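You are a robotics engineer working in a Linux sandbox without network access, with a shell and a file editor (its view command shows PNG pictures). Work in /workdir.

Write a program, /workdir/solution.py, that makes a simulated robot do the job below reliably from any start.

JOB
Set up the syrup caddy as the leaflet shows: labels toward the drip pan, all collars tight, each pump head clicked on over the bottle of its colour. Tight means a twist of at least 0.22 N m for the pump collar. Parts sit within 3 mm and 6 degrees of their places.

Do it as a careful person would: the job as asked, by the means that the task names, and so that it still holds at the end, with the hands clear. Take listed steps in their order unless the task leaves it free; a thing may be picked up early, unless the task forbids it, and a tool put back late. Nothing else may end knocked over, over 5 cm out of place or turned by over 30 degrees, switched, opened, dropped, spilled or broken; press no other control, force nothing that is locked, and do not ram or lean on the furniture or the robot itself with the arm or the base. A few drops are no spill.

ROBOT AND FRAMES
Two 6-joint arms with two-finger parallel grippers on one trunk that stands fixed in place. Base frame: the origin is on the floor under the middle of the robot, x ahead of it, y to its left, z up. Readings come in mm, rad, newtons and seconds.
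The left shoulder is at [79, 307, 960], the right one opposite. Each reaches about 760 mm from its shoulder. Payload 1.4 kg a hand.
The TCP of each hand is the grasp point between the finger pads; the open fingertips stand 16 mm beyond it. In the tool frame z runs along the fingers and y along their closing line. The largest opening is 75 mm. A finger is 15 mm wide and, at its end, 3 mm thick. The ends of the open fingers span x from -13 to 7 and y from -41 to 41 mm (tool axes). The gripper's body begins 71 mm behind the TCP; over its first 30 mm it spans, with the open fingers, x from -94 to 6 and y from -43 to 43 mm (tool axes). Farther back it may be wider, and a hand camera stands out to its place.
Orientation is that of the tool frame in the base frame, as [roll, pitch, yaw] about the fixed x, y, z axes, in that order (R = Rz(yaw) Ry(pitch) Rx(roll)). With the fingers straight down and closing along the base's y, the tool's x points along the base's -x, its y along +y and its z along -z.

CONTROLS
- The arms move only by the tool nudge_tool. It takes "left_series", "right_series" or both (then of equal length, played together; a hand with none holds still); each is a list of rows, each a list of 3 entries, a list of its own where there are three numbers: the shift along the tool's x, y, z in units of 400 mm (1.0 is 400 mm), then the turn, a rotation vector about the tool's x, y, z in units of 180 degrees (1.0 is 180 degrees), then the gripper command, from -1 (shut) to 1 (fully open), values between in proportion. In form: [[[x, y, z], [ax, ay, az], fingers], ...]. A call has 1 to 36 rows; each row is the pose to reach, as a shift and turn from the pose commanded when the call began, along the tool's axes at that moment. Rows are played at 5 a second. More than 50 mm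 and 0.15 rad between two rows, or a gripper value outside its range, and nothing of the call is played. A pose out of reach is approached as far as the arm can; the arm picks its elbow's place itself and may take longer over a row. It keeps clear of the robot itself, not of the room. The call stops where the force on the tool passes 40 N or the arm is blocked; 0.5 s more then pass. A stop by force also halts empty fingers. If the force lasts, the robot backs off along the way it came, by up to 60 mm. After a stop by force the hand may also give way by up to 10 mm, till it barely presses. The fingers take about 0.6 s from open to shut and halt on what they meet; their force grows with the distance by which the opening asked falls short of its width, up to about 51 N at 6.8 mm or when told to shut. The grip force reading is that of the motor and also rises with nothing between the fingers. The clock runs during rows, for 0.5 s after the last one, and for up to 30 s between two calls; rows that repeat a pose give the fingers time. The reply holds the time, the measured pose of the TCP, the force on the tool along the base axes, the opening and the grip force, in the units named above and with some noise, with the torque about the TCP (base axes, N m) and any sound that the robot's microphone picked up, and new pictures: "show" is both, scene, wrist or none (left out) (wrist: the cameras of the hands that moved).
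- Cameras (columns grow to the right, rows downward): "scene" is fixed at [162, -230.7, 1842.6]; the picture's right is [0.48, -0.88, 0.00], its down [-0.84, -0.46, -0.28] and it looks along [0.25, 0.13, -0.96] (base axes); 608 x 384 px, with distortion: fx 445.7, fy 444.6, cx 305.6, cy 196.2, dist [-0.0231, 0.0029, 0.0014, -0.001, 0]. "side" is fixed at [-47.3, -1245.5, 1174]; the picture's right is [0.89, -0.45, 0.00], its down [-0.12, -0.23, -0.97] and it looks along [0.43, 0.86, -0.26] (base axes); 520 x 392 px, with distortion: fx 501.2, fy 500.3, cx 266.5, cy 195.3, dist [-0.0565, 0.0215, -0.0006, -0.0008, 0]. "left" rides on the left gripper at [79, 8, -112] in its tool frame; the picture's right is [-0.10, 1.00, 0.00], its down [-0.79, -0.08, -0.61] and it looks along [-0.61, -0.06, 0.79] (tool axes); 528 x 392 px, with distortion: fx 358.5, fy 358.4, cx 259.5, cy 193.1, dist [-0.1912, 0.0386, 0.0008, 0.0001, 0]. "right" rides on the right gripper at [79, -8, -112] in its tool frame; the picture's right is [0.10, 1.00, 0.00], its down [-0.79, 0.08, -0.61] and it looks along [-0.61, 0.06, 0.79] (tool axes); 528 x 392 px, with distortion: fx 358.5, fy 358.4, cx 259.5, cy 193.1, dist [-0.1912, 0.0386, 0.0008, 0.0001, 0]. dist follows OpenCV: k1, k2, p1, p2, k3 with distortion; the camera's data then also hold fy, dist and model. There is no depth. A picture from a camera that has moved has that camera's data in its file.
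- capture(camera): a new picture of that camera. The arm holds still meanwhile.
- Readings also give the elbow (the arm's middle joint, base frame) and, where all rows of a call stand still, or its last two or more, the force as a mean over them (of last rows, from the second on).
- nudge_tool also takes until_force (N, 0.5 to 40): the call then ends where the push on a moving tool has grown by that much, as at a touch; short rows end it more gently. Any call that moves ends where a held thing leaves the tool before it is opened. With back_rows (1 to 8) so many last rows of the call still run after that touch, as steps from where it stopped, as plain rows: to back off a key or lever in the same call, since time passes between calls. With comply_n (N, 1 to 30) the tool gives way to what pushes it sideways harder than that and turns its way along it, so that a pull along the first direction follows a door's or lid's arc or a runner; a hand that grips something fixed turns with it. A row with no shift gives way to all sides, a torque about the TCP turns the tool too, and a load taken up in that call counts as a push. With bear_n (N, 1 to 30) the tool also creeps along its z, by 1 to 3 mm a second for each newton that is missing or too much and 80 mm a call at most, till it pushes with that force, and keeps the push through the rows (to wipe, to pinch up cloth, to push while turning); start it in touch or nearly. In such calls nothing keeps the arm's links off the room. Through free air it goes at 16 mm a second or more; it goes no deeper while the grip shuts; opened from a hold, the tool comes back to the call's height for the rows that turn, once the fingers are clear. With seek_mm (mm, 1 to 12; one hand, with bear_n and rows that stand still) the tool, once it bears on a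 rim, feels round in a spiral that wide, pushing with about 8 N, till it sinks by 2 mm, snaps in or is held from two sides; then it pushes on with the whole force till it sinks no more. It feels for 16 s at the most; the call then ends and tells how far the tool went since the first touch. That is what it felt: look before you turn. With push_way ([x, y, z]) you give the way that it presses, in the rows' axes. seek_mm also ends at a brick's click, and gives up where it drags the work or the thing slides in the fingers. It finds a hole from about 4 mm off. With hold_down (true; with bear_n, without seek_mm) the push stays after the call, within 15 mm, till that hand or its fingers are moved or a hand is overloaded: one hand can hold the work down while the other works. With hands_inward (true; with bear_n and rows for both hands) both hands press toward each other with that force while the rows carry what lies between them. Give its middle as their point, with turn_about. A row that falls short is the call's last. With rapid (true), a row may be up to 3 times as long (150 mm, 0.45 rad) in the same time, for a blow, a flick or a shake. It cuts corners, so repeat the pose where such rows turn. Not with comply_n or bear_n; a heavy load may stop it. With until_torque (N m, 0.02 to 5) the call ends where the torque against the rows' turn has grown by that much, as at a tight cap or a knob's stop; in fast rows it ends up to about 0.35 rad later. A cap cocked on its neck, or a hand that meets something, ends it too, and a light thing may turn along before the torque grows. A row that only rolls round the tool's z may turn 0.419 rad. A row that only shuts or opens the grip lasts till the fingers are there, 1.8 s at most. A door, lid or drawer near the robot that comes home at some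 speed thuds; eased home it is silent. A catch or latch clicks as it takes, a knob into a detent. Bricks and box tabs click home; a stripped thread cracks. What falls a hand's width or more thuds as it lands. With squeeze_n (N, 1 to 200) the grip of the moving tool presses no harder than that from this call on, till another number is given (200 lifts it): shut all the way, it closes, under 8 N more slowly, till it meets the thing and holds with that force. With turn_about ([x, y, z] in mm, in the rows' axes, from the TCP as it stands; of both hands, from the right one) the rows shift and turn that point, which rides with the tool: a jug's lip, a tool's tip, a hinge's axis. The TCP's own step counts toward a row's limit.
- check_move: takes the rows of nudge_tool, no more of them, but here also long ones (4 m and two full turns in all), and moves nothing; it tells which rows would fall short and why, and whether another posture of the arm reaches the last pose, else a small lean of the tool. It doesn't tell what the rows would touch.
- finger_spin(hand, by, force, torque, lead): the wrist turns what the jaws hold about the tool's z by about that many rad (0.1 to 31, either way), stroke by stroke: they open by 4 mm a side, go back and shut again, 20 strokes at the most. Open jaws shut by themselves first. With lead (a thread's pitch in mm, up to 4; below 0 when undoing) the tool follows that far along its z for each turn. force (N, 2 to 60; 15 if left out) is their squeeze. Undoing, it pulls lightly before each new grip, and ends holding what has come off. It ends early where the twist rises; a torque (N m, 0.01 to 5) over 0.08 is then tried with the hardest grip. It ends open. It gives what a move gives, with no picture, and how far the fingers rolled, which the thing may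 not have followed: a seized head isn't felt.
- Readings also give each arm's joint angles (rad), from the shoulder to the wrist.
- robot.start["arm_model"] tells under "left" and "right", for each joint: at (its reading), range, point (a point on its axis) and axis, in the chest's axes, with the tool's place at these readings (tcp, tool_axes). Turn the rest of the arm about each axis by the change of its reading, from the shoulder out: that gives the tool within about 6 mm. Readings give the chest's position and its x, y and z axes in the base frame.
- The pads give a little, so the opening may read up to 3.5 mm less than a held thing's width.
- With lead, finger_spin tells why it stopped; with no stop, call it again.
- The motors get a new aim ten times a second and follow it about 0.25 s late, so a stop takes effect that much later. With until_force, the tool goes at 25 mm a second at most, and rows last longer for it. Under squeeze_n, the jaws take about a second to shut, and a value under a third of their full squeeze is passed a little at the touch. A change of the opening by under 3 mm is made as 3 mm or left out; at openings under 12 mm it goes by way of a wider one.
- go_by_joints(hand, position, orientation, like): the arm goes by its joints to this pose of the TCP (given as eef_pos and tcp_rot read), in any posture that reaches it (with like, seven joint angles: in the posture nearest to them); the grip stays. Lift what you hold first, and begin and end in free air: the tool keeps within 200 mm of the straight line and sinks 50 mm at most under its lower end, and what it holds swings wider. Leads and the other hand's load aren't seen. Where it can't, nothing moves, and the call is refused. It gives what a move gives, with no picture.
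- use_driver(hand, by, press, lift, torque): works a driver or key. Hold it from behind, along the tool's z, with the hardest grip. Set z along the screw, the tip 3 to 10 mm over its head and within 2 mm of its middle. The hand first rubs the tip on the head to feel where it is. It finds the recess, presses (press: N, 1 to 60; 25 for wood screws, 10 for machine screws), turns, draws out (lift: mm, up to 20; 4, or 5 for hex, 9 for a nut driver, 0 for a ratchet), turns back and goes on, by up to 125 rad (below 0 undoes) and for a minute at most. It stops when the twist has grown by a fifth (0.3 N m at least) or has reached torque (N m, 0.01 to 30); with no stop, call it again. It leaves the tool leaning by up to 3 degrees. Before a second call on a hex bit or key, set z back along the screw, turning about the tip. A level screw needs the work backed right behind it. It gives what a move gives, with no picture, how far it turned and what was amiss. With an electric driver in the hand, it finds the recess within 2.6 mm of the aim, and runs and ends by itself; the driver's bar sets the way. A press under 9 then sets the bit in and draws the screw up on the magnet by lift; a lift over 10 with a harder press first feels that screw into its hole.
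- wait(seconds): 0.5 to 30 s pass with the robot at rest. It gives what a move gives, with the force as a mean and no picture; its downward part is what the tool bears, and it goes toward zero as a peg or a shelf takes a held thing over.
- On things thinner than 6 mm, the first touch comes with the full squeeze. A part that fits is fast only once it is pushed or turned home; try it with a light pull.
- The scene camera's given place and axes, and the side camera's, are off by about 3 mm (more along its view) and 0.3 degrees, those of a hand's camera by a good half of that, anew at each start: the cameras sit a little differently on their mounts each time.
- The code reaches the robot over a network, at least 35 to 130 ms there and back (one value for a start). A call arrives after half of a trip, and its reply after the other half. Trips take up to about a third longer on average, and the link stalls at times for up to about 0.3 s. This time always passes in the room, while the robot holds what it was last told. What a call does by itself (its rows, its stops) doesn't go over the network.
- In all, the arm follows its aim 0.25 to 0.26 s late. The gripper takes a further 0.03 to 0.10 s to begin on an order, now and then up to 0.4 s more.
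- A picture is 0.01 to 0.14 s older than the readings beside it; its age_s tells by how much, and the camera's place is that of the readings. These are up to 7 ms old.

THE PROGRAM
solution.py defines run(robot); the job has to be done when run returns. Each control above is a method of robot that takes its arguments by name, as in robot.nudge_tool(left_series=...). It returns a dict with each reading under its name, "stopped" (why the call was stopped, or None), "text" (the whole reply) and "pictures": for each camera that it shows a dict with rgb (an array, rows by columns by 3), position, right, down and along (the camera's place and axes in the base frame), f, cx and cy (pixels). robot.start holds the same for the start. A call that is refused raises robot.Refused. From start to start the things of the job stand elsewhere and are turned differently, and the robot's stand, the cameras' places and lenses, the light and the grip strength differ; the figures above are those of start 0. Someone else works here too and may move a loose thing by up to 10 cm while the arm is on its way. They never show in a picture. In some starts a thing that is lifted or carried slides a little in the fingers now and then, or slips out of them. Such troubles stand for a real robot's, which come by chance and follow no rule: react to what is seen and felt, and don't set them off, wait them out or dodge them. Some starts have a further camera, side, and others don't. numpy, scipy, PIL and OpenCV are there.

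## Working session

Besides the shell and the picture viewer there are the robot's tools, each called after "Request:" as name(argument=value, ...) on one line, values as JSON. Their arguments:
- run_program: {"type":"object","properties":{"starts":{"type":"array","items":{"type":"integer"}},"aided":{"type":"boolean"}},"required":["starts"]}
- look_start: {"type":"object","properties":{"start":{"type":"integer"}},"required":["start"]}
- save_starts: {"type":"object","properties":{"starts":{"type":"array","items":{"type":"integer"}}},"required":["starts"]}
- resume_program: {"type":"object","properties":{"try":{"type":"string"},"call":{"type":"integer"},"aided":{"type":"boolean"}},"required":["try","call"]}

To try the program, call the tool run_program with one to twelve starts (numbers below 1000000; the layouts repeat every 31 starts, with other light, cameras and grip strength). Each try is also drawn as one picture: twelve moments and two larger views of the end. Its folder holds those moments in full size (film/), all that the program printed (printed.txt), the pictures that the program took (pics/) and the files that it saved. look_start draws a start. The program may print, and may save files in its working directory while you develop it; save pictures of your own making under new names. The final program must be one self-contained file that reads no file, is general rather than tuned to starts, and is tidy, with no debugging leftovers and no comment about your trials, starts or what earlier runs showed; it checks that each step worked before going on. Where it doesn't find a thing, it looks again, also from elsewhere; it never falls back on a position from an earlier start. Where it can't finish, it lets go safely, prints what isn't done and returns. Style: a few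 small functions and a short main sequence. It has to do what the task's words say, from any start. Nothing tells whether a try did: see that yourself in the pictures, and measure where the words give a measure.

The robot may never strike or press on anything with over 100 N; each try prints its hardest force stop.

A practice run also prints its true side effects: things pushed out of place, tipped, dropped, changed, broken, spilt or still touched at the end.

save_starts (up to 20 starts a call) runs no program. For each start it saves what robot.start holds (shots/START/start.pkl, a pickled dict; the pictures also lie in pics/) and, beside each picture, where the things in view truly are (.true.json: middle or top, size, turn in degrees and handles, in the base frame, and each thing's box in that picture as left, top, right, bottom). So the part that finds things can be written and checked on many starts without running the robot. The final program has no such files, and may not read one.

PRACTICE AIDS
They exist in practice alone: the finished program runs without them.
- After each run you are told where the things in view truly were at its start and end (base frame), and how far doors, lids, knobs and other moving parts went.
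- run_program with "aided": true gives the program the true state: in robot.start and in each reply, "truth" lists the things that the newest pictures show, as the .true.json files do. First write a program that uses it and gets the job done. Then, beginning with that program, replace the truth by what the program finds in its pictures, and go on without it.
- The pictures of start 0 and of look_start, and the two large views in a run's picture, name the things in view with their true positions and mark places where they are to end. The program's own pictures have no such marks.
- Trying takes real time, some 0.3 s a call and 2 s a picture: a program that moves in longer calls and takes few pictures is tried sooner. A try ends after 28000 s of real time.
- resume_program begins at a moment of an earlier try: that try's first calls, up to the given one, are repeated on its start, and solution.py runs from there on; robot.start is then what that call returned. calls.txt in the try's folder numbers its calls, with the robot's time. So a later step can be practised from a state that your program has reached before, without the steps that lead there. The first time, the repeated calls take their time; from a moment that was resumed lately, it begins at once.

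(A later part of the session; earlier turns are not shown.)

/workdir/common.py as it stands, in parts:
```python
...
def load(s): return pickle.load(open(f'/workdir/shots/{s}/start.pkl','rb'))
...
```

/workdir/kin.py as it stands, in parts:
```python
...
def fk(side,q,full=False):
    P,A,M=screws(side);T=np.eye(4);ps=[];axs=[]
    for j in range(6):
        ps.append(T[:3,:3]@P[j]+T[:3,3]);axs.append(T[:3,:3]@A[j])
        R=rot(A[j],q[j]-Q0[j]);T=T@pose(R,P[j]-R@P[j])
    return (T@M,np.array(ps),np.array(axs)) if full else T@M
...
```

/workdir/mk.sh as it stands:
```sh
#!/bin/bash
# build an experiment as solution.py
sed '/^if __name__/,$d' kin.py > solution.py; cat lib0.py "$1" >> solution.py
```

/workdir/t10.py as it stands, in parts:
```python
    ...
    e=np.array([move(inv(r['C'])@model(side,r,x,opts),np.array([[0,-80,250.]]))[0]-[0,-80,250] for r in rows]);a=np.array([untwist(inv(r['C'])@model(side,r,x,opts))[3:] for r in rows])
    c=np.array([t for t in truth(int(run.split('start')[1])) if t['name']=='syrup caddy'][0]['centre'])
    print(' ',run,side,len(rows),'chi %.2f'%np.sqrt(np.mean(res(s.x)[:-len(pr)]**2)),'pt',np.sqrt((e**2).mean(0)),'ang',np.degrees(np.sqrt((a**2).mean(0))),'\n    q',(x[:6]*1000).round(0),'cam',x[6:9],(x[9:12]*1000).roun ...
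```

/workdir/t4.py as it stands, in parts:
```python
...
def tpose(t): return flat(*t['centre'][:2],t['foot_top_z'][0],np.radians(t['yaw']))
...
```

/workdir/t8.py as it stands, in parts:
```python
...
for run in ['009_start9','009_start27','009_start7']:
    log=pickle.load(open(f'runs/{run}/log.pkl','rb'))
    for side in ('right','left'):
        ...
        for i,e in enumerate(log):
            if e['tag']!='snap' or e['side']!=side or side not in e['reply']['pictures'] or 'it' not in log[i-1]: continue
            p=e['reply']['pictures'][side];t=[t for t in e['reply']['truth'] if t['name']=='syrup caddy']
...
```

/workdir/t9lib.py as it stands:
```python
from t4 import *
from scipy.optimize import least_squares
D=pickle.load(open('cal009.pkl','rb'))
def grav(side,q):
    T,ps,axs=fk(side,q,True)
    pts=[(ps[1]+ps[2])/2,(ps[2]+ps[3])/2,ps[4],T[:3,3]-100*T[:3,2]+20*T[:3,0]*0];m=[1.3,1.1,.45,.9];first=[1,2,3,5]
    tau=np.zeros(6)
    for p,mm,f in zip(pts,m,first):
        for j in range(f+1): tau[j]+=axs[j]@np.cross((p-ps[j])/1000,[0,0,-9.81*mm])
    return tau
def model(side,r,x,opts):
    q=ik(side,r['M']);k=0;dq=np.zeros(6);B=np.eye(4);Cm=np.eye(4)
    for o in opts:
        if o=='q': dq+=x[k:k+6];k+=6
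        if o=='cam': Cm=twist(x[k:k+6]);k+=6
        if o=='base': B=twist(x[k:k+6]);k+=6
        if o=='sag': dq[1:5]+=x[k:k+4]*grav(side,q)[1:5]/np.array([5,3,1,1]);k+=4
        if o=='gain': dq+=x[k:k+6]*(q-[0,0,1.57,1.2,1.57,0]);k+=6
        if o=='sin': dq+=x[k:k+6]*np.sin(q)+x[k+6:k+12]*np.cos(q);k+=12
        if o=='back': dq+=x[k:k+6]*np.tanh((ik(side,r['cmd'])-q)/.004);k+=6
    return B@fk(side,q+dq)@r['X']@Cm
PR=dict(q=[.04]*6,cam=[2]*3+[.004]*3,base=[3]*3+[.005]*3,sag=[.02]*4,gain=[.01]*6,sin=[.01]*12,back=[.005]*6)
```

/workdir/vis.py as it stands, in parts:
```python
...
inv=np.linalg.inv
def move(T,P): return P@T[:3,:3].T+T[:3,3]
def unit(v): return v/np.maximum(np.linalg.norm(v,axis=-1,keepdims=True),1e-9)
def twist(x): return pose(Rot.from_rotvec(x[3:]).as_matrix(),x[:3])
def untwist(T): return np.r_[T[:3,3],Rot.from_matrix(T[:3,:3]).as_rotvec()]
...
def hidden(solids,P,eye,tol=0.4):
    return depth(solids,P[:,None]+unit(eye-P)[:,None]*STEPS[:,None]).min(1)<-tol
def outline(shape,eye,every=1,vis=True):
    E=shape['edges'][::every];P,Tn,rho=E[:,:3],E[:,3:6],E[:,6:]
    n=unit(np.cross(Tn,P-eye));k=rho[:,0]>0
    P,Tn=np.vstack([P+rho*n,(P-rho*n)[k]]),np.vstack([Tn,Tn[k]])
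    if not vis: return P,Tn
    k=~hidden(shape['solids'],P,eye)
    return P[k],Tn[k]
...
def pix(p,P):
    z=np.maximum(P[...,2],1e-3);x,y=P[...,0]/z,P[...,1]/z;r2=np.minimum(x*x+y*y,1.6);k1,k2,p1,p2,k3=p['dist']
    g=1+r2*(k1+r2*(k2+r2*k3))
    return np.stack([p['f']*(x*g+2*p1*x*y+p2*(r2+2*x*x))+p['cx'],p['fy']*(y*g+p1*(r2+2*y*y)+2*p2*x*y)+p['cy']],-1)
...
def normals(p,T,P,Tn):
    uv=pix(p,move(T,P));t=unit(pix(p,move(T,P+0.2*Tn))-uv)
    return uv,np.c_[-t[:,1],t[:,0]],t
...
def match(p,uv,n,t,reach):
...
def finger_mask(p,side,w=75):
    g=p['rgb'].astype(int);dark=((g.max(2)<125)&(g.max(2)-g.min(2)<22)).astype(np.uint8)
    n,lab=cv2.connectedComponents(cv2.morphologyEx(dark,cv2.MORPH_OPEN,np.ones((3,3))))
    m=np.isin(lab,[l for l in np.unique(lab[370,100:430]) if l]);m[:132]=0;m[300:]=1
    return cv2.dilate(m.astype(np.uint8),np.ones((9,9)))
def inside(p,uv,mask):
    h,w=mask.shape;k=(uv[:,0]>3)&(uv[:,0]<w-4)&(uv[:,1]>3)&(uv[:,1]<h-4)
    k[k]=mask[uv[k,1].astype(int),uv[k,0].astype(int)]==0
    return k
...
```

View /workdir/view/a.png

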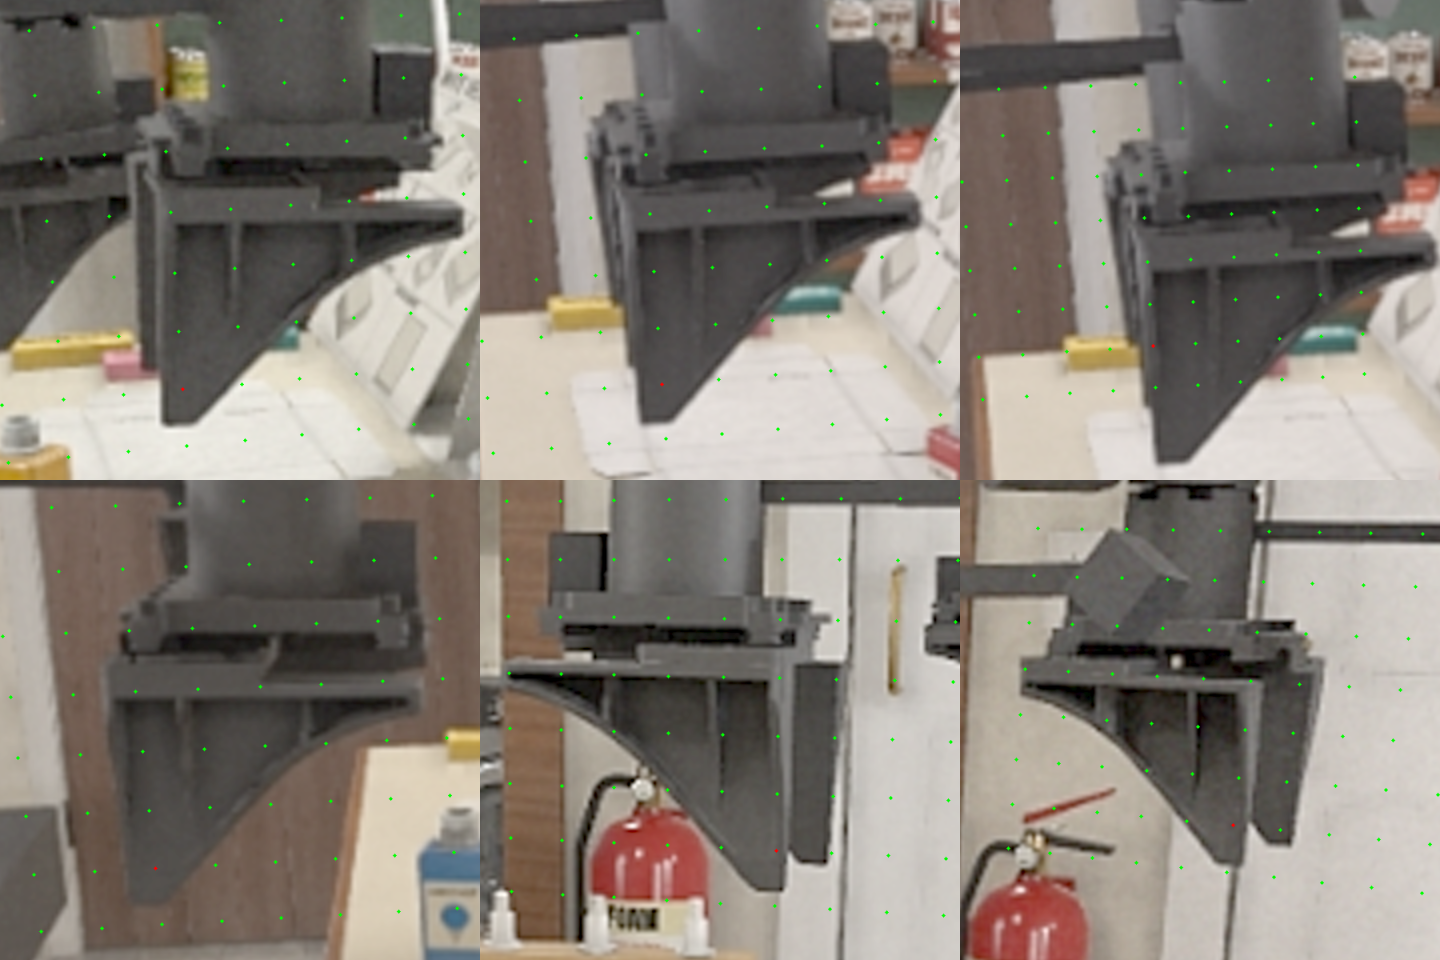

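```bash
cd /workdir && cat > t11.py <<'E'
from t9lib import *
import vis,inspect
GAM=float(sys.argv[1])
def prep(p):
    if 'tone' not in p: p['tone']=cv2.GaussianBlur((p['rgb'].astype(np.float32)/255+0.01)**GAM*100*(0.5/GAM)*0.4**(0.5-GAM),(0,0),0.7)
    return p['tone']
vis.prep=prep
def cad(a=120,yb=65,yf=-9,y0=-65,pitch=78,pw=47.6,ph=47.6,pc=28,zt=18,rl=100.8,r0=-58.5,r1=-16.9,lw=55.3,l0=27,l1=40.3,top=42):
    lab=[(lw,yf-.3,l0),(-lw,yf-.3,l0),(-lw,yf-.3,l1),(lw,yf-.3,l1)]
    low=(0,(yb+y0)/2,0,zt,a,(yb-y0)/2,0,0)
    def L(p,q,n=40):
        p,q=np.array(p,float),np.array(q,float);return np.c_[p+(q-p)*((np.arange(n)+.5)/n)[:,None],np.tile(unit(q-p),(n,1)),np.zeros(n)]
    def rect(x0,x1,y0,y1,z,n,m): return [L((x0,y0,z),(x1,y0,z),n),L((x0,y1,z),(x1,y1,z),n),L((x0,y0,z),(x0,y1,z),m),L((x1,y0,z),(x1,y1,z),m)]
    E=rect(-a,a,yf,yb,top,80,25)+rect(-a,a,y0,yf,zt,80,18)+rect(-rl,rl,r0,r1,zt,70,14)+[L(lab[i-1],lab[i],(4,36)[i%2]) for i in range(4)]
    for k in(-1,0,1): E+=rect(k*pitch-pw/2,k*pitch+pw/2,pc-ph/2,pc+ph/2,top,16,16)
    for s in(-1,1): E+=[L((s*a,yf,zt),(s*a,yf,top),8),L((s*a,y0,4),(s*a,y0,zt),5),L((s*a,yb,4),(s*a,yb,top),12)]
    return dict(solids=[low,(0,(yb+yf)/2,zt-1,top,a,(yb-yf)/2,0,0)],edges=np.vstack(E))
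g={k:v.default for k,v in inspect.signature(cad).parameters.items()};free=list(g);ng=len(free)
sh=cad();alt=[cad(**{k:g[k]+1e-3}) for k in free]
views=[]
for (run,side),rows in D.items():
    log=pickle.load(open(f'runs/{run}/log.pkl','rb'))
    for r in rows:
        if r['fr']<.64: continue
        e=log[r['i']];p=e['reply']['pictures'][side];W=tpose([t for t in e['reply']['truth'] if t['name']=='syrup caddy'][0])
        T=inv(r['C'])@W;eye=inv(T)[:3,3];P,Tn=outline(sh,eye,1,False)
        k=~hidden(sh['solids'],P,eye)&inside(p,pix(p,move(T,P)),finger_mask(p,side))
        uv,n,t=normals(p,T,P[k],Tn[k]);off,w=match(p,uv,n,t,2)
        H=np.zeros((k.sum(),ng+6))
        for j,a in enumerate(alt): H[:,j]=((pix(p,move(T,outline(a,eye,1,False)[0][k]))-uv)*n).sum(1)/1e-3
        for j,d in enumerate(np.diag([.01]*3+[1e-4]*3)): H[:,ng+j]=((pix(p,move(T@twist(d),P[k]))-uv)*n).sum(1)/d.sum()
        views.append(dict(run=run,side=side,r=r,T=T,W=W,H=H,off=off,w=w))
runs=sorted({v['run'] for v in views});arms=sorted({(v['run'],v['side']) for v in views})
opts=['q','cam','sag','back','base']
pr=np.r_[[1.0]*ng,[.02]*4,[.005]*6,np.tile([.5,.5,.01],len(runs)),np.tile([.012,.012,.012,.05,.04,.05,1.7,1.7,2.5,.003,.003,.003]+[float(sys.argv[2])]*3+[float(sys.argv[2])/500]*3,len(arms))]
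pr[free.index('a')]=.3;pr[free.index('top')]=.3;pr[free.index('yb')]=.3;pr[free.index('y0')]=.3
def rel(v,x):
    a=ng+10+3*len(runs)+18*arms.index((v['run'],v['side']));c=x[ng+10+3*runs.index(v['run']):][:3]
    return untwist(inv(v['T'])@inv(model(v['side'],v['r'],np.r_[x[a:a+12],x[ng:ng+10],x[a+12:a+18]],opts))@v['W']@twist(np.r_[c[:2],0,0,0,c[2]]))
x=np.zeros(len(pr));Q=np.diag([.25]*3+[.0012]*3)**2
for v in views: v['z']=np.zeros(ng+6)
for it in range(5):
    A=np.diag(1/pr**2);b=-x/pr**2;keep=[]
    for v in views:
        r0=rel(v,x)
        if it in(0,2):
            a=ng+10+3*len(runs)+18*arms.index((v['run'],v['side']));J=np.zeros((6,len(x)))
            for j in [*range(ng,ng+10+3*len(runs)),*range(a,a+18)]:
                d=np.zeros(len(x));d[j]=pr[j]*1e-3;J[:,j]=(rel(v,x+d)-r0)/d[j]
            v['J']=J
        G=np.vstack([np.eye(len(x))[:ng],v['J']]);z0=np.r_[x[:ng],r0]
        w=v['w']/(1+((v['off']-v['H']@v['z'])/.5)**2)**2*.5
        Hh=v['H'].T@(v['H']*w[:,None]);bb=v['H'].T@(w*(v['off']-v['H']@z0))
        S=inv(Hh[ng:,ng:]+inv(Q));K=Hh[:,ng:]@S
        A+=G.T@(Hh-K@Hh[ng:])@G;b+=G.T@(bb-K@bb[ng:]);keep.append((G,z0,S,Hh,bb))
    dx=np.linalg.solve(A,b);x=x+dx;wob=[];res=[]
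    for v,(G,z0,S,Hh,bb) in zip(views,keep):
        u=S@(bb-Hh@G@dx)[ng:];v['z']=z0+G@dx+np.r_[np.zeros(ng),u];wob.append(u);r=(v['off']-v['H']@v['z'])[v['w']>.3];res.append(r)
res=np.abs(np.concatenate(res));wob=np.array(wob)
print('gamma',GAM,'median',np.median(res).round(3),'<.5',(res<.5).mean().round(3),'wobble',wob.std(0)[:3],wob.std(0)[3:]*1000)
print({k:round(float(g[k]+x[j]),2) for j,k in enumerate(free)});print('sag',x[ng:ng+4]*1000,'back',x[ng+4:ng+10]*1000,'caddy',x[ng+10:][:9])
for i,a in enumerate(arms): y=x[ng+10+3*len(runs)+18*i:][:18];print(a,(y[:6]*1000).round(),y[6:9],(y[9:12]*1000).round(),y[12:15],(y[15:]*1000).round())
E
(python3 t11.py 0.5 0.01 > view/g1.txt; python3 t11.py 2.2 0.01 > view/g3.txt ) & (python3 t11.py 1 0.01 > view/g2.txt;python3 t11.py 1 3 > view/g4.txt) ; wait; cat view/g?.txt
```

```text
gamma 0.5 median 0.258 <.5 0.735 wobble [0.2  0.2  0.18] [0.21 0.28 0.26]
{'a': 119.86, 'yb': 64.73, 'yf': -8.88, 'y0': -64.74, 'pitch': 78.11, 'pw': 47.01, 'ph': 46.68, 'pc': 28.26, 'zt': 18.76, 'rl': 101.29, 'r0': -58.14, 'r1': -17.2, 'lw': 55.53, 'l0': 26.64, 'l1': 40.58, 'top': 41.65}
sag [4.33 4.36 1.59 0.01] back [-3.59 -0.84 -0.26 -0.13 -1.31 -1.31] caddy [-1.46 -2.58  0.01  2.12  0.37 -0.01  3.05  2.15 -0.01]
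('009_start27', 'left') [-11.  -3.   9.   2. -10.  27.] [ 0.23  3.41 -4.68] [-1.  1.  1.] [ 0. -0. -0.] [ 0.  0. -0.]
('009_start27', 'right') [-28.   7.  -1.  55.  20. -93.] [6.29 1.52 2.46] [ 4.  0. -3.] [0. 0. 0.] [-0.  0.  0.]
('009_start7', 'left') [ 21.  -9.  -1. -27.  46.  58.] [ 1.01 -1.19 -2.05] [-2.  2.  0.] [-0.  0. -0.] [-0. -0.  0.]
('009_start7', 'right') [ 10. -11.   4. -21.  23. -28.] [ 0.06  1.11 -1.42] [1. 1. 1.] [0. 0. 0.] [-0.  0.  0.]
('009_start9', 'left') [ 22.  -8.  -4. -46.  22.  34.] [ 1.9  -0.66 -0.84] [-5.  1. -0.] [-0.  0.  0.] [-0. -0.  0.]
('009_start9', 'right') [-14.  -9.  -2.  -7.  -2.  42.] [ 1.63 -0.36 -4.39] [-4.  0. -1.] [0. 0. 0.] [-0.  0.  0.]
gamma 1.0 median 0.234 <.5 0.766 wobble [0.2  0.19 0.18] [0.21 0.28 0.25]
{'a': 119.91, 'yb': 64.76, 'yf': -8.81, 'y0': -64.72, 'pitch': 78.13, 'pw': 47.41, 'ph': 47.16, 'pc': 28.21, 'zt': 18.81, 'rl': 101.39, 'r0': -58.2, 'r1': -17.14, 'lw': 55.34, 'l0': 26.77, 'l1': 40.47, 'top': 41.68}
sag [ 4.26  4.76  1.38 -0.26] back [-3.59 -0.84 -0.25 -0.14 -1.29 -1.36] caddy [-1.48 -2.53  0.01  2.07  0.4  -0.01  3.03  2.19 -0.01]
('009_start27', 'left') [-11.  -3.   9.   2. -10.  26.] [ 0.17  3.42 -4.69] [-1.  1.  1.] [ 0. -0. -0.] [ 0.  0. -0.]
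('009_start27', 'right') [-28.   6.   0.  53.  19. -94.] [6.19 1.52 2.5 ] [ 3.  1. -3.] [0. 0. 0.] [-0.  0.  0.]
('009_start7', 'left') [ 21.  -9.  -1. -28.  46.  58.] [ 1.07 -1.06 -2.01] [-2.  2.  0.] [-0.  0. -0.] [-0. -0.  0.]
('009_start7', 'right') [ 10. -12.   4. -21.  23. -29.] [ 0.22  0.98 -1.43] [1. 1. 1.] [0. 0. 0.] [-0.  0.  0.]
('009_start9', 'left') [ 22.  -8.  -5. -47.  22.  33.] [ 1.89 -0.59 -0.79] [-5.  1. -0.] [-0.  0.  0.] [-0. -0.  0.]
('009_start9', 'right') [-15.  -9.  -2.  -6.  -2.  42.] [ 1.71 -0.43 -4.32] [-4.  0. -1.] [0. 0. 0.] [-0.  0.  0.]
gamma 2.2 median 0.22 <.5 0.784 wobble [0.17 0.17 0.16] [0.18 0.25 0.22]
{'a': 120.0, 'yb': 64.79, 'yf': -8.57, 'y0': -64.73, 'pitch': 78.13, 'pw': 48.13, 'ph': 47.98, 'pc': 28.17, 'zt': 19.06, 'rl': 101.56, 'r0': -58.44, 'r1': -17.52, 'lw': 55.05, 'l0': 26.87, 'l1': 40.18, 'top': 41.67}
sag [ 4.19  4.91  1.37 -0.54] back [-3.58 -0.82 -0.24 -0.15 -1.28 -1.44] caddy [-1.53 -2.42  0.01  1.87  0.39 -0.01  2.75  2.1  -0.01]
('009_start27', 'left') [-11.  -2.   7.   3. -10.  26.] [ 0.03  3.67 -4.69] [-0.  1.  1.] [ 0. -0. -0.] [ 0.  0. -0.]
('009_start27', 'right') [-30.   4.   2.  51.  18. -98.] [5.48 1.33 2.79] [ 3.  1. -2.] [0. 0. 0.] [-0.  0.  0.]
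('009_start7', 'left') [ 21.  -8.  -2. -27.  46.  58.] [ 1.12 -0.79 -1.94] [-1.  2.  0.] [-0.  0. -0.] [-0. -0.  0.]
('009_start7', 'right') [ 10. -12.   3. -21.  22. -29.] [ 0.47  1.   -1.4 ] [2. 1. 0.] [0. 0. 0.] [-0.  0.  0.]
('009_start9', 'left') [ 22.  -7.  -7. -45.  22.  33.] [ 1.77 -0.67 -0.64] [-4.  1. -0.] [-0.  0.  0.] [-0. -0.  0.]
('009_start9', 'right') [-15.  -8.  -4.  -6.  -3.  42.] [ 1.83 -0.39 -4.23] [-3.  0. -1.] [0. 0. 0.] [-0.  0.  0.]
gamma 1.0 median 0.195 <.5 0.814 wobble [0.19 0.17 0.15] [0.17 0.22 0.21]
{'a': 120.01, 'yb': 64.88, 'yf': -9.01, 'y0': -65.0, 'pitch': 78.19, 'pw': 47.46, 'ph': 47.43, 'pc': 28.11, 'zt': 18.78, 'rl': 101.48, 'r0': -58.44, 'r1': -17.21, 'lw': 55.38, 'l0': 26.89, 'l1': 40.55, 'top': 41.87}
sag [2.97 5.24 1.78 3.73] back [-3.62 -0.75 -0.28 -0.2  -1.29 -1.07] caddy [ 0.06 -0.36  0.01  0.04 -0.02 -0.    0.03 -0.12 -0.  ]
('009_start27', 'left') [-14.  -2.   4.   5. -11.  27.] [ 0.66  1.11 -4.35] [-3. -0. -1.] [ 4.25  3.78 -1.32] [ 7. -4. -1.]
('009_start27', 'right') [-12.  -3.   1.  76.  11. -69.] [-1.52 -1.28 -0.79] [-1. -3. -2.] [ 8.58 -1.59  1.23] [-3. 11.  7.]
('009_start7', 'left') [  7.   3.  -8. -33.  45.  53.] [ 0.49  0.4  -1.44] [2. 1. 0.] [-1.21  2.19 -2.78] [ 5. -9.  0.]
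('009_start7', 'right') [  8.  -4.   5. -27.  22. -30.] [ 0.1  -0.76 -1.04] [1. 2. 1.] [ 1.75 -0.66  2.29] [-1. -4.  4.]
('009_start9', 'left') [ 14.   4.  -2. -63.  21.  32.] [1.35 0.5  0.47] [1. 1. 0.] [-1.97  1.53  2.05] [-3. -8. -1.]
('009_start9', 'right') [-12.   1.   0. -14.  -3.  42.] [ 1.55 -0.92 -4.08] [-2.  1.  0.] [ 6.53 -1.2  -0.07] [ -2. -11.   4.]
```

```bash
cd /workdir
cat > src/a_geometry.py <<'E'
"""Sets up the syrup caddy: drip pan, bottles, pumps, collars and heads, in the leaflet's order.

Shape models of the parts are fitted to the pictures. One Kalman filter holds the poses of the parts
together with the errors of the arms and cameras. Lengths are in mm, angles in rad.
"""
import cv2
import numpy as np
from numpy.linalg import inv, norm
from scipy.spatial.transform import Rotation

TABLE = 740.0
UP = np.array([0.0, 0.0, 1.0])
DEG = np.pi / 180


# ---------------------------------------------------------------- poses

def pose(turn=None, place=(0, 0, 0)):
    T = np.eye(4)
    T[:3, 3] = place
    if turn is not None:
        T[:3, :3] = turn
    return T


def rot(vector):
    return cv2.Rodrigues(np.asarray(vector, float))[0]


def twist(x):
    return pose(rot(x[3:]), x[:3])


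def untwist(T):
    return np.r_[T[:3, 3], Rotation.from_matrix(T[:3, :3]).as_rotvec()]


def flat(x=0.0, y=0.0, z=0.0, yaw=0.0):
    return pose(rot(UP * yaw), (x, y, z))


def yaw_of(T):
    return np.arctan2(-T[0, 1], T[1, 1])


def wrap(angle):
    return (angle + np.pi) % (2 * np.pi) - np.pi


def carry(T, points):
    return points @ T[:3, :3].T + T[:3, 3]


def unit(v):
    return v / np.maximum(norm(v, axis=-1, keepdims=True), 1e-9)


def adjoint(T):
    """Takes a small twist in the frame T to the parent frame."""
    R = T[:3, :3]
    return np.block([[R, np.cross(T[:3, 3], R.T).T], [np.zeros((3, 3)), R]])


def between(A, B, step, turn):
    """Evenly spaced poses after A up to B, no farther apart than step and turn."""
    d = untwist(inv(A) @ B)
    n = int(np.ceil(max(norm(d[:3]) / step, norm(d[3:]) / turn, 1e-6)))
    return [A @ twist(d * k / n) for k in range(1, n + 1)]


def pointing(place, yaw, tilt):
    """A tool pose whose fingers lean from straight down toward the heading yaw."""
    return pose(rot(UP * yaw) @ rot([0, -tilt, 0]) @ np.diag([-1.0, 1.0, -1.0]), place)


# ---------------------------------------------------------------- the arms' kinematics

SIDES = {"left": 1, "right": -1}
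LOW = np.array([-2.583, -1.536, 0.45, -1.536, 0.035, -2.059])
HIGH = np.array([3.019, 2.059, 3.054, 1.536, 3.107, 2.059])
REST = np.array([0, 0, 1, 1, 1, 0]) * np.pi / 2
JOINT_PLACES = np.array([[60, 300, 920], [80, 300, 960], [80, 300, 1224],
                         [325, 300, 1284], [325, 300, 1210], [325, 300, 1175]], float)


def forward(s, q):
    """The tool's pose and the joints' screws (6 x 6, base frame) for the arm on side s."""
    axes = np.array([[0, 0, -s], [0, 1, 0], [0, 1, 0], [0, 1, 0], [s, 0, 0], [0, 0, s]], float)
    T, places, ways = np.eye(4), [], []
    for place, axis, angle in zip(JOINT_PLACES * [1, s, 1], axes, q - REST):
        places.append(carry(T, place))
        ways.append(T[:3, :3] @ axis)
        R = rot(axis * angle)
        T = T @ pose(R, place - R @ place)
    return T @ pointing((281, 300 * s, 1043.7), 0, 0), np.c_[np.cross(places, ways), ways].T


def inverse(s, T):
    """The joint angles for a tool pose; out of reach, the elbow's angle falls below its range."""
    x, z = T[:3, 0], T[:3, 2]
    wrist = T[:3, 3] - 44 * x - 166.3 * z - [60, 300 * s, 960]
    heading = np.arctan2(wrist[1], wrist[0])
    out = np.array([np.cos(heading), np.sin(heading), 0])
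    pitch = np.arctan2(-z @ out, -z[2])
    lean = np.arcsin(np.clip(z[1] * out[0] - z[0] * out[1], -1, 1))
    far, high = np.hypot(*wrist[:2]) - 20 + 74 * np.sin(pitch), wrist[2] + 74 * np.cos(pitch)
    upper, lower = 264, np.hypot(245, 60)
    bend = np.arccos(np.clip((far ** 2 + high ** 2 - upper ** 2 - lower ** 2) / (2 * upper * lower), -1, 1))
    q2 = np.arctan2(far, high) - np.arctan2(lower * np.sin(bend), upper + lower * np.cos(bend))
    q3 = bend + np.arctan2(60, 245)
    ahead = out * np.cos(pitch) - UP * np.sin(pitch)
    roll = np.arctan2(np.linalg.det([ahead, x, z]), -ahead @ x)
    return np.array([-s * heading, q2, q3, pitch + np.pi - q2 - q3, s * lean + np.pi / 2, s * roll])


def slack(s, T):
    """How far the joints stay from their limits at a tool pose."""
    q = inverse(s, T)
    return min((q - LOW).min(), (HIGH - q).min())


E
cat > src/b_shapes.py <<'E'
# ---------------------------------------------------------------- shapes of the parts

def box(x, y, z0, z1, a, b, corner=0.0, fillet=0.0):
    """An upright prism about (x, y) with half widths a and b."""
    return x, y, z0, z1, a, b, corner, fillet


def rod(z0, z1, radius, fillet=0.0):
    return box(0, 0, z0, z1, radius, radius, radius, fillet)


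def line(a, b, radius=0.0):
    """Edge samples: place, direction and the radius by which the edge is rounded."""
    a, b = np.array(a, float), np.array(b, float)
    n = max(2, int(norm(b - a)))
    return np.c_[a + np.outer((np.arange(n) + 0.5) / n, b - a), np.tile(unit(b - a), (n, 1)), np.full(n, radius)]


def ring(x, y, z, a, b, corner=0.0, radius=0.0):
    parts = []
    for k in range(4):
        p, q = (a - corner, b - corner) if k % 2 == 0 else (b - corner, a - corner)
        n = int(corner * np.pi / 2)
        t = (np.arange(n) + 0.5) / max(n, 1) * np.pi / 2
        c, s = np.cos(t), np.sin(t)
        E = np.c_[p + corner * c, q + corner * s, 0 * t, -s, c, 0 * t, np.full(n, radius)]
        if q > 0.5:
            E = np.vstack([line((p + corner, -q, 0), (p + corner, q, 0), radius), E])
        T = flat(x, y, z, k * np.pi / 2)
        parts.append(np.c_[carry(T, E[:, :3]), E[:, 3:6] @ T[:3, :3].T, E[:, 6]])
    return np.vstack(parts)


def edges_of(x, y, z0, z1, a, b, corner, fillet):
    corners = sorted({(x + i * (a - corner), y + j * (b - corner)) for i in (-1, 1) for j in (-1, 1)})
    rings = [ring(x, y, z, a - fillet, b - fillet, corner - fillet, fillet) for z in (z0 + fillet, z1 - fillet)]
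    return np.vstack(rings + [line((*c, z0 + fillet), (*c, z1 - fillet), corner) for c in corners])


def panel(y, x, z0, z1):
    corners = [(x, y, z0), (-x, y, z0), (-x, y, z1), (x, y, z1)]
    return np.vstack([line(corners[i - 1], corners[i]) for i in range(4)])


class Shape:
    def __init__(self, solids, marks=(), plain=(), keep=None):
        """The edges of the solids and the marks show in pictures; plain solids only take up room."""
        self.solids = np.array([*solids, *plain], float)
        self.edges = np.vstack([edges_of(*s) for s in solids] + list(marks))
        if keep:
            self.edges = self.edges[keep(*self.edges[:, :3].T)]
        x, y, z0, z1, a, b = self.solids.T[:6]
        low, high = np.c_[x - a, y - b, z0].min(0), np.c_[x + a, y + b, z1].max(0)
        self.middle, self.radius = (low + high) / 2, norm(high - low) / 2

    def distance(self, points):
        """Signed distance of points from the surface."""
        nearest = np.inf
        for x, y, z0, z1, a, b, corner, fillet in self.solids:
            u, v = np.abs(points[..., 0] - x) - a + corner, np.abs(points[..., 1] - y) - b + corner
            u = np.hypot(np.maximum(u, 0), np.maximum(v, 0)) + np.minimum(np.maximum(u, v), 0) - corner + fillet
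            v = np.abs(points[..., 2] - (z0 + z1) / 2) - (z1 - z0) / 2 + fillet
            d = np.hypot(np.maximum(u, 0), np.maximum(v, 0)) + np.minimum(np.maximum(u, v), 0) - fillet
            nearest = np.minimum(nearest, d)
        return nearest

    def hides(self, points, eye):
        ways = unit(eye - points)
        along = ((self.middle - points) * ways).sum(1)
        near = norm(points + ways * np.maximum(along, 0)[:, None] - self.middle, axis=1) < self.radius
        first = np.maximum(along - self.radius, 0)[near, None]
        steps = first + np.linspace(0, 1, 40) ** 1.6 * (along[near, None] + self.radius - first)
        near[near] = self.distance(points[near, None] + ways[near, None] * steps[..., None]).min(1) < -0.4
        return near

    def outline(self, eye, every):
        """Places and directions of the edges and silhouettes that the eye sees."""
        E = self.edges[::every]
        across = unit(np.cross(E[:, 3:6], E[:, :3] - eye))
        round_ = E[:, 6] > 0
        E, across = np.vstack([E, E[round_]]), np.vstack([across, -across[round_]])
        points = E[:, :3] + across * E[:, 6:]
        real = (E[:, 6] == 0) | (self.distance(points + 0.5 * across) > 0.48)
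        real[real] = ~self.hides(points[real], eye)
        return points[real], E[real, 3:6]


POCKETS = {"yellow": (-78, 28, 13), "red": (0, 28, 13), "blue": (78, 28, 13)}
RECESS = (0, -38, 10)
SHAPES = {
    "caddy": Shape([box(0, 28, 19, 42, 120, 37), box(0, 0, 0, 19, 120, 65)],
                   [ring(x, y, 42, 24, 24) for x, y, _ in POCKETS.values()]
                   + [ring(0, -38, 19, 101.5, 20.6), panel(-9.2, 55, 26.9, 40.2)],
                   [box(0, 28, 0, 42, 120, 37)], lambda x, y, z: (z > 4) & ((y < -8.9) | (abs(z - 19) > 0.1))),
    "pan": Shape([box(0, 0, 0, 18, 100, 20, 4)],
                 [line((x + d, -17, 18), (x + d, 17, 18)) for x in np.arange(-8, 9) * 11 for d in (-2, 2)],
                 keep=lambda x, y, z: z > 1),
    "bottle": Shape([box(0, 0, 0, 105.5, 23, 23, 5, 3.5), rod(105.5, 113.4, 15.3), rod(113, 126, 13.5)],
                    [ring(0, 0, 126, 8.15, 8.15, 8.15)]),
    "rack": Shape([box(0, 0, 94, 112, 95, 17.3), box(0, 0, 0, 5, 95, 35)],
                  plain=[box(x, 0, 0, 94, 7, 17.3) for x in (-88, 88)], keep=lambda x, y, z: z > 2),
    "pump": Shape([rod(100, 102.4, 12), rod(102.4, 122, 7), rod(122, 134, 4.05)], plain=[rod(0, 100, 3)]),
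    "collar": Shape([rod(0, 15.5, 17.75)], [ring(0, 0, 15.5, 7.2, 7.2, 7.2)]),
    "head": Shape([rod(19, 25, 13.5, 1.5), rod(0, 19, 11.2)], [line((0, -15, 21), (0, -38, 21), 3.2)],
                  [box(0, -26, 17.8, 24.2, 3.2, 16, 3.2, 3.2)]),
}


E
python3 - <<'E'
exec(open('/workdir/src/a_geometry.py').read()+open('/workdir/src/b_shapes.py').read())
import kin,time
q=np.array([.3,.5,1.4,1.,1.7,.4])
for side,s in SIDES.items():
    T,J=forward(s,q);print(np.abs(T-kin.fk(side,q)).max(),np.abs(inverse(s,T)-q).max())
t=time.time()
for i in range(1000): forward(1,q)
print(time.time()-t);t=time.time()
for i in range(1000): inverse(1,T)
print(time.time()-t)
for k,s in SHAPES.items():
    t=time.time();P,_=s.outline(np.array([100,-200,250.]),2);print(k,len(P),time.time()-t)
E
```

```text
2.2737367544323206e-13 1.9984014443252818e-15
2.2737367544323206e-13 1.9984014443252818e-15
0.1214137077331543
0.03279709815979004
caddy 1307 0.006381034851074219
pan 840 0.002109527587890625
bottle 302 0.0017693042755126953
rack 596 0.003276824951171875
pump 130 0.0009796619415283203
collar 121 0.0003638267517089844
head 89 0.0007030963897705078
```

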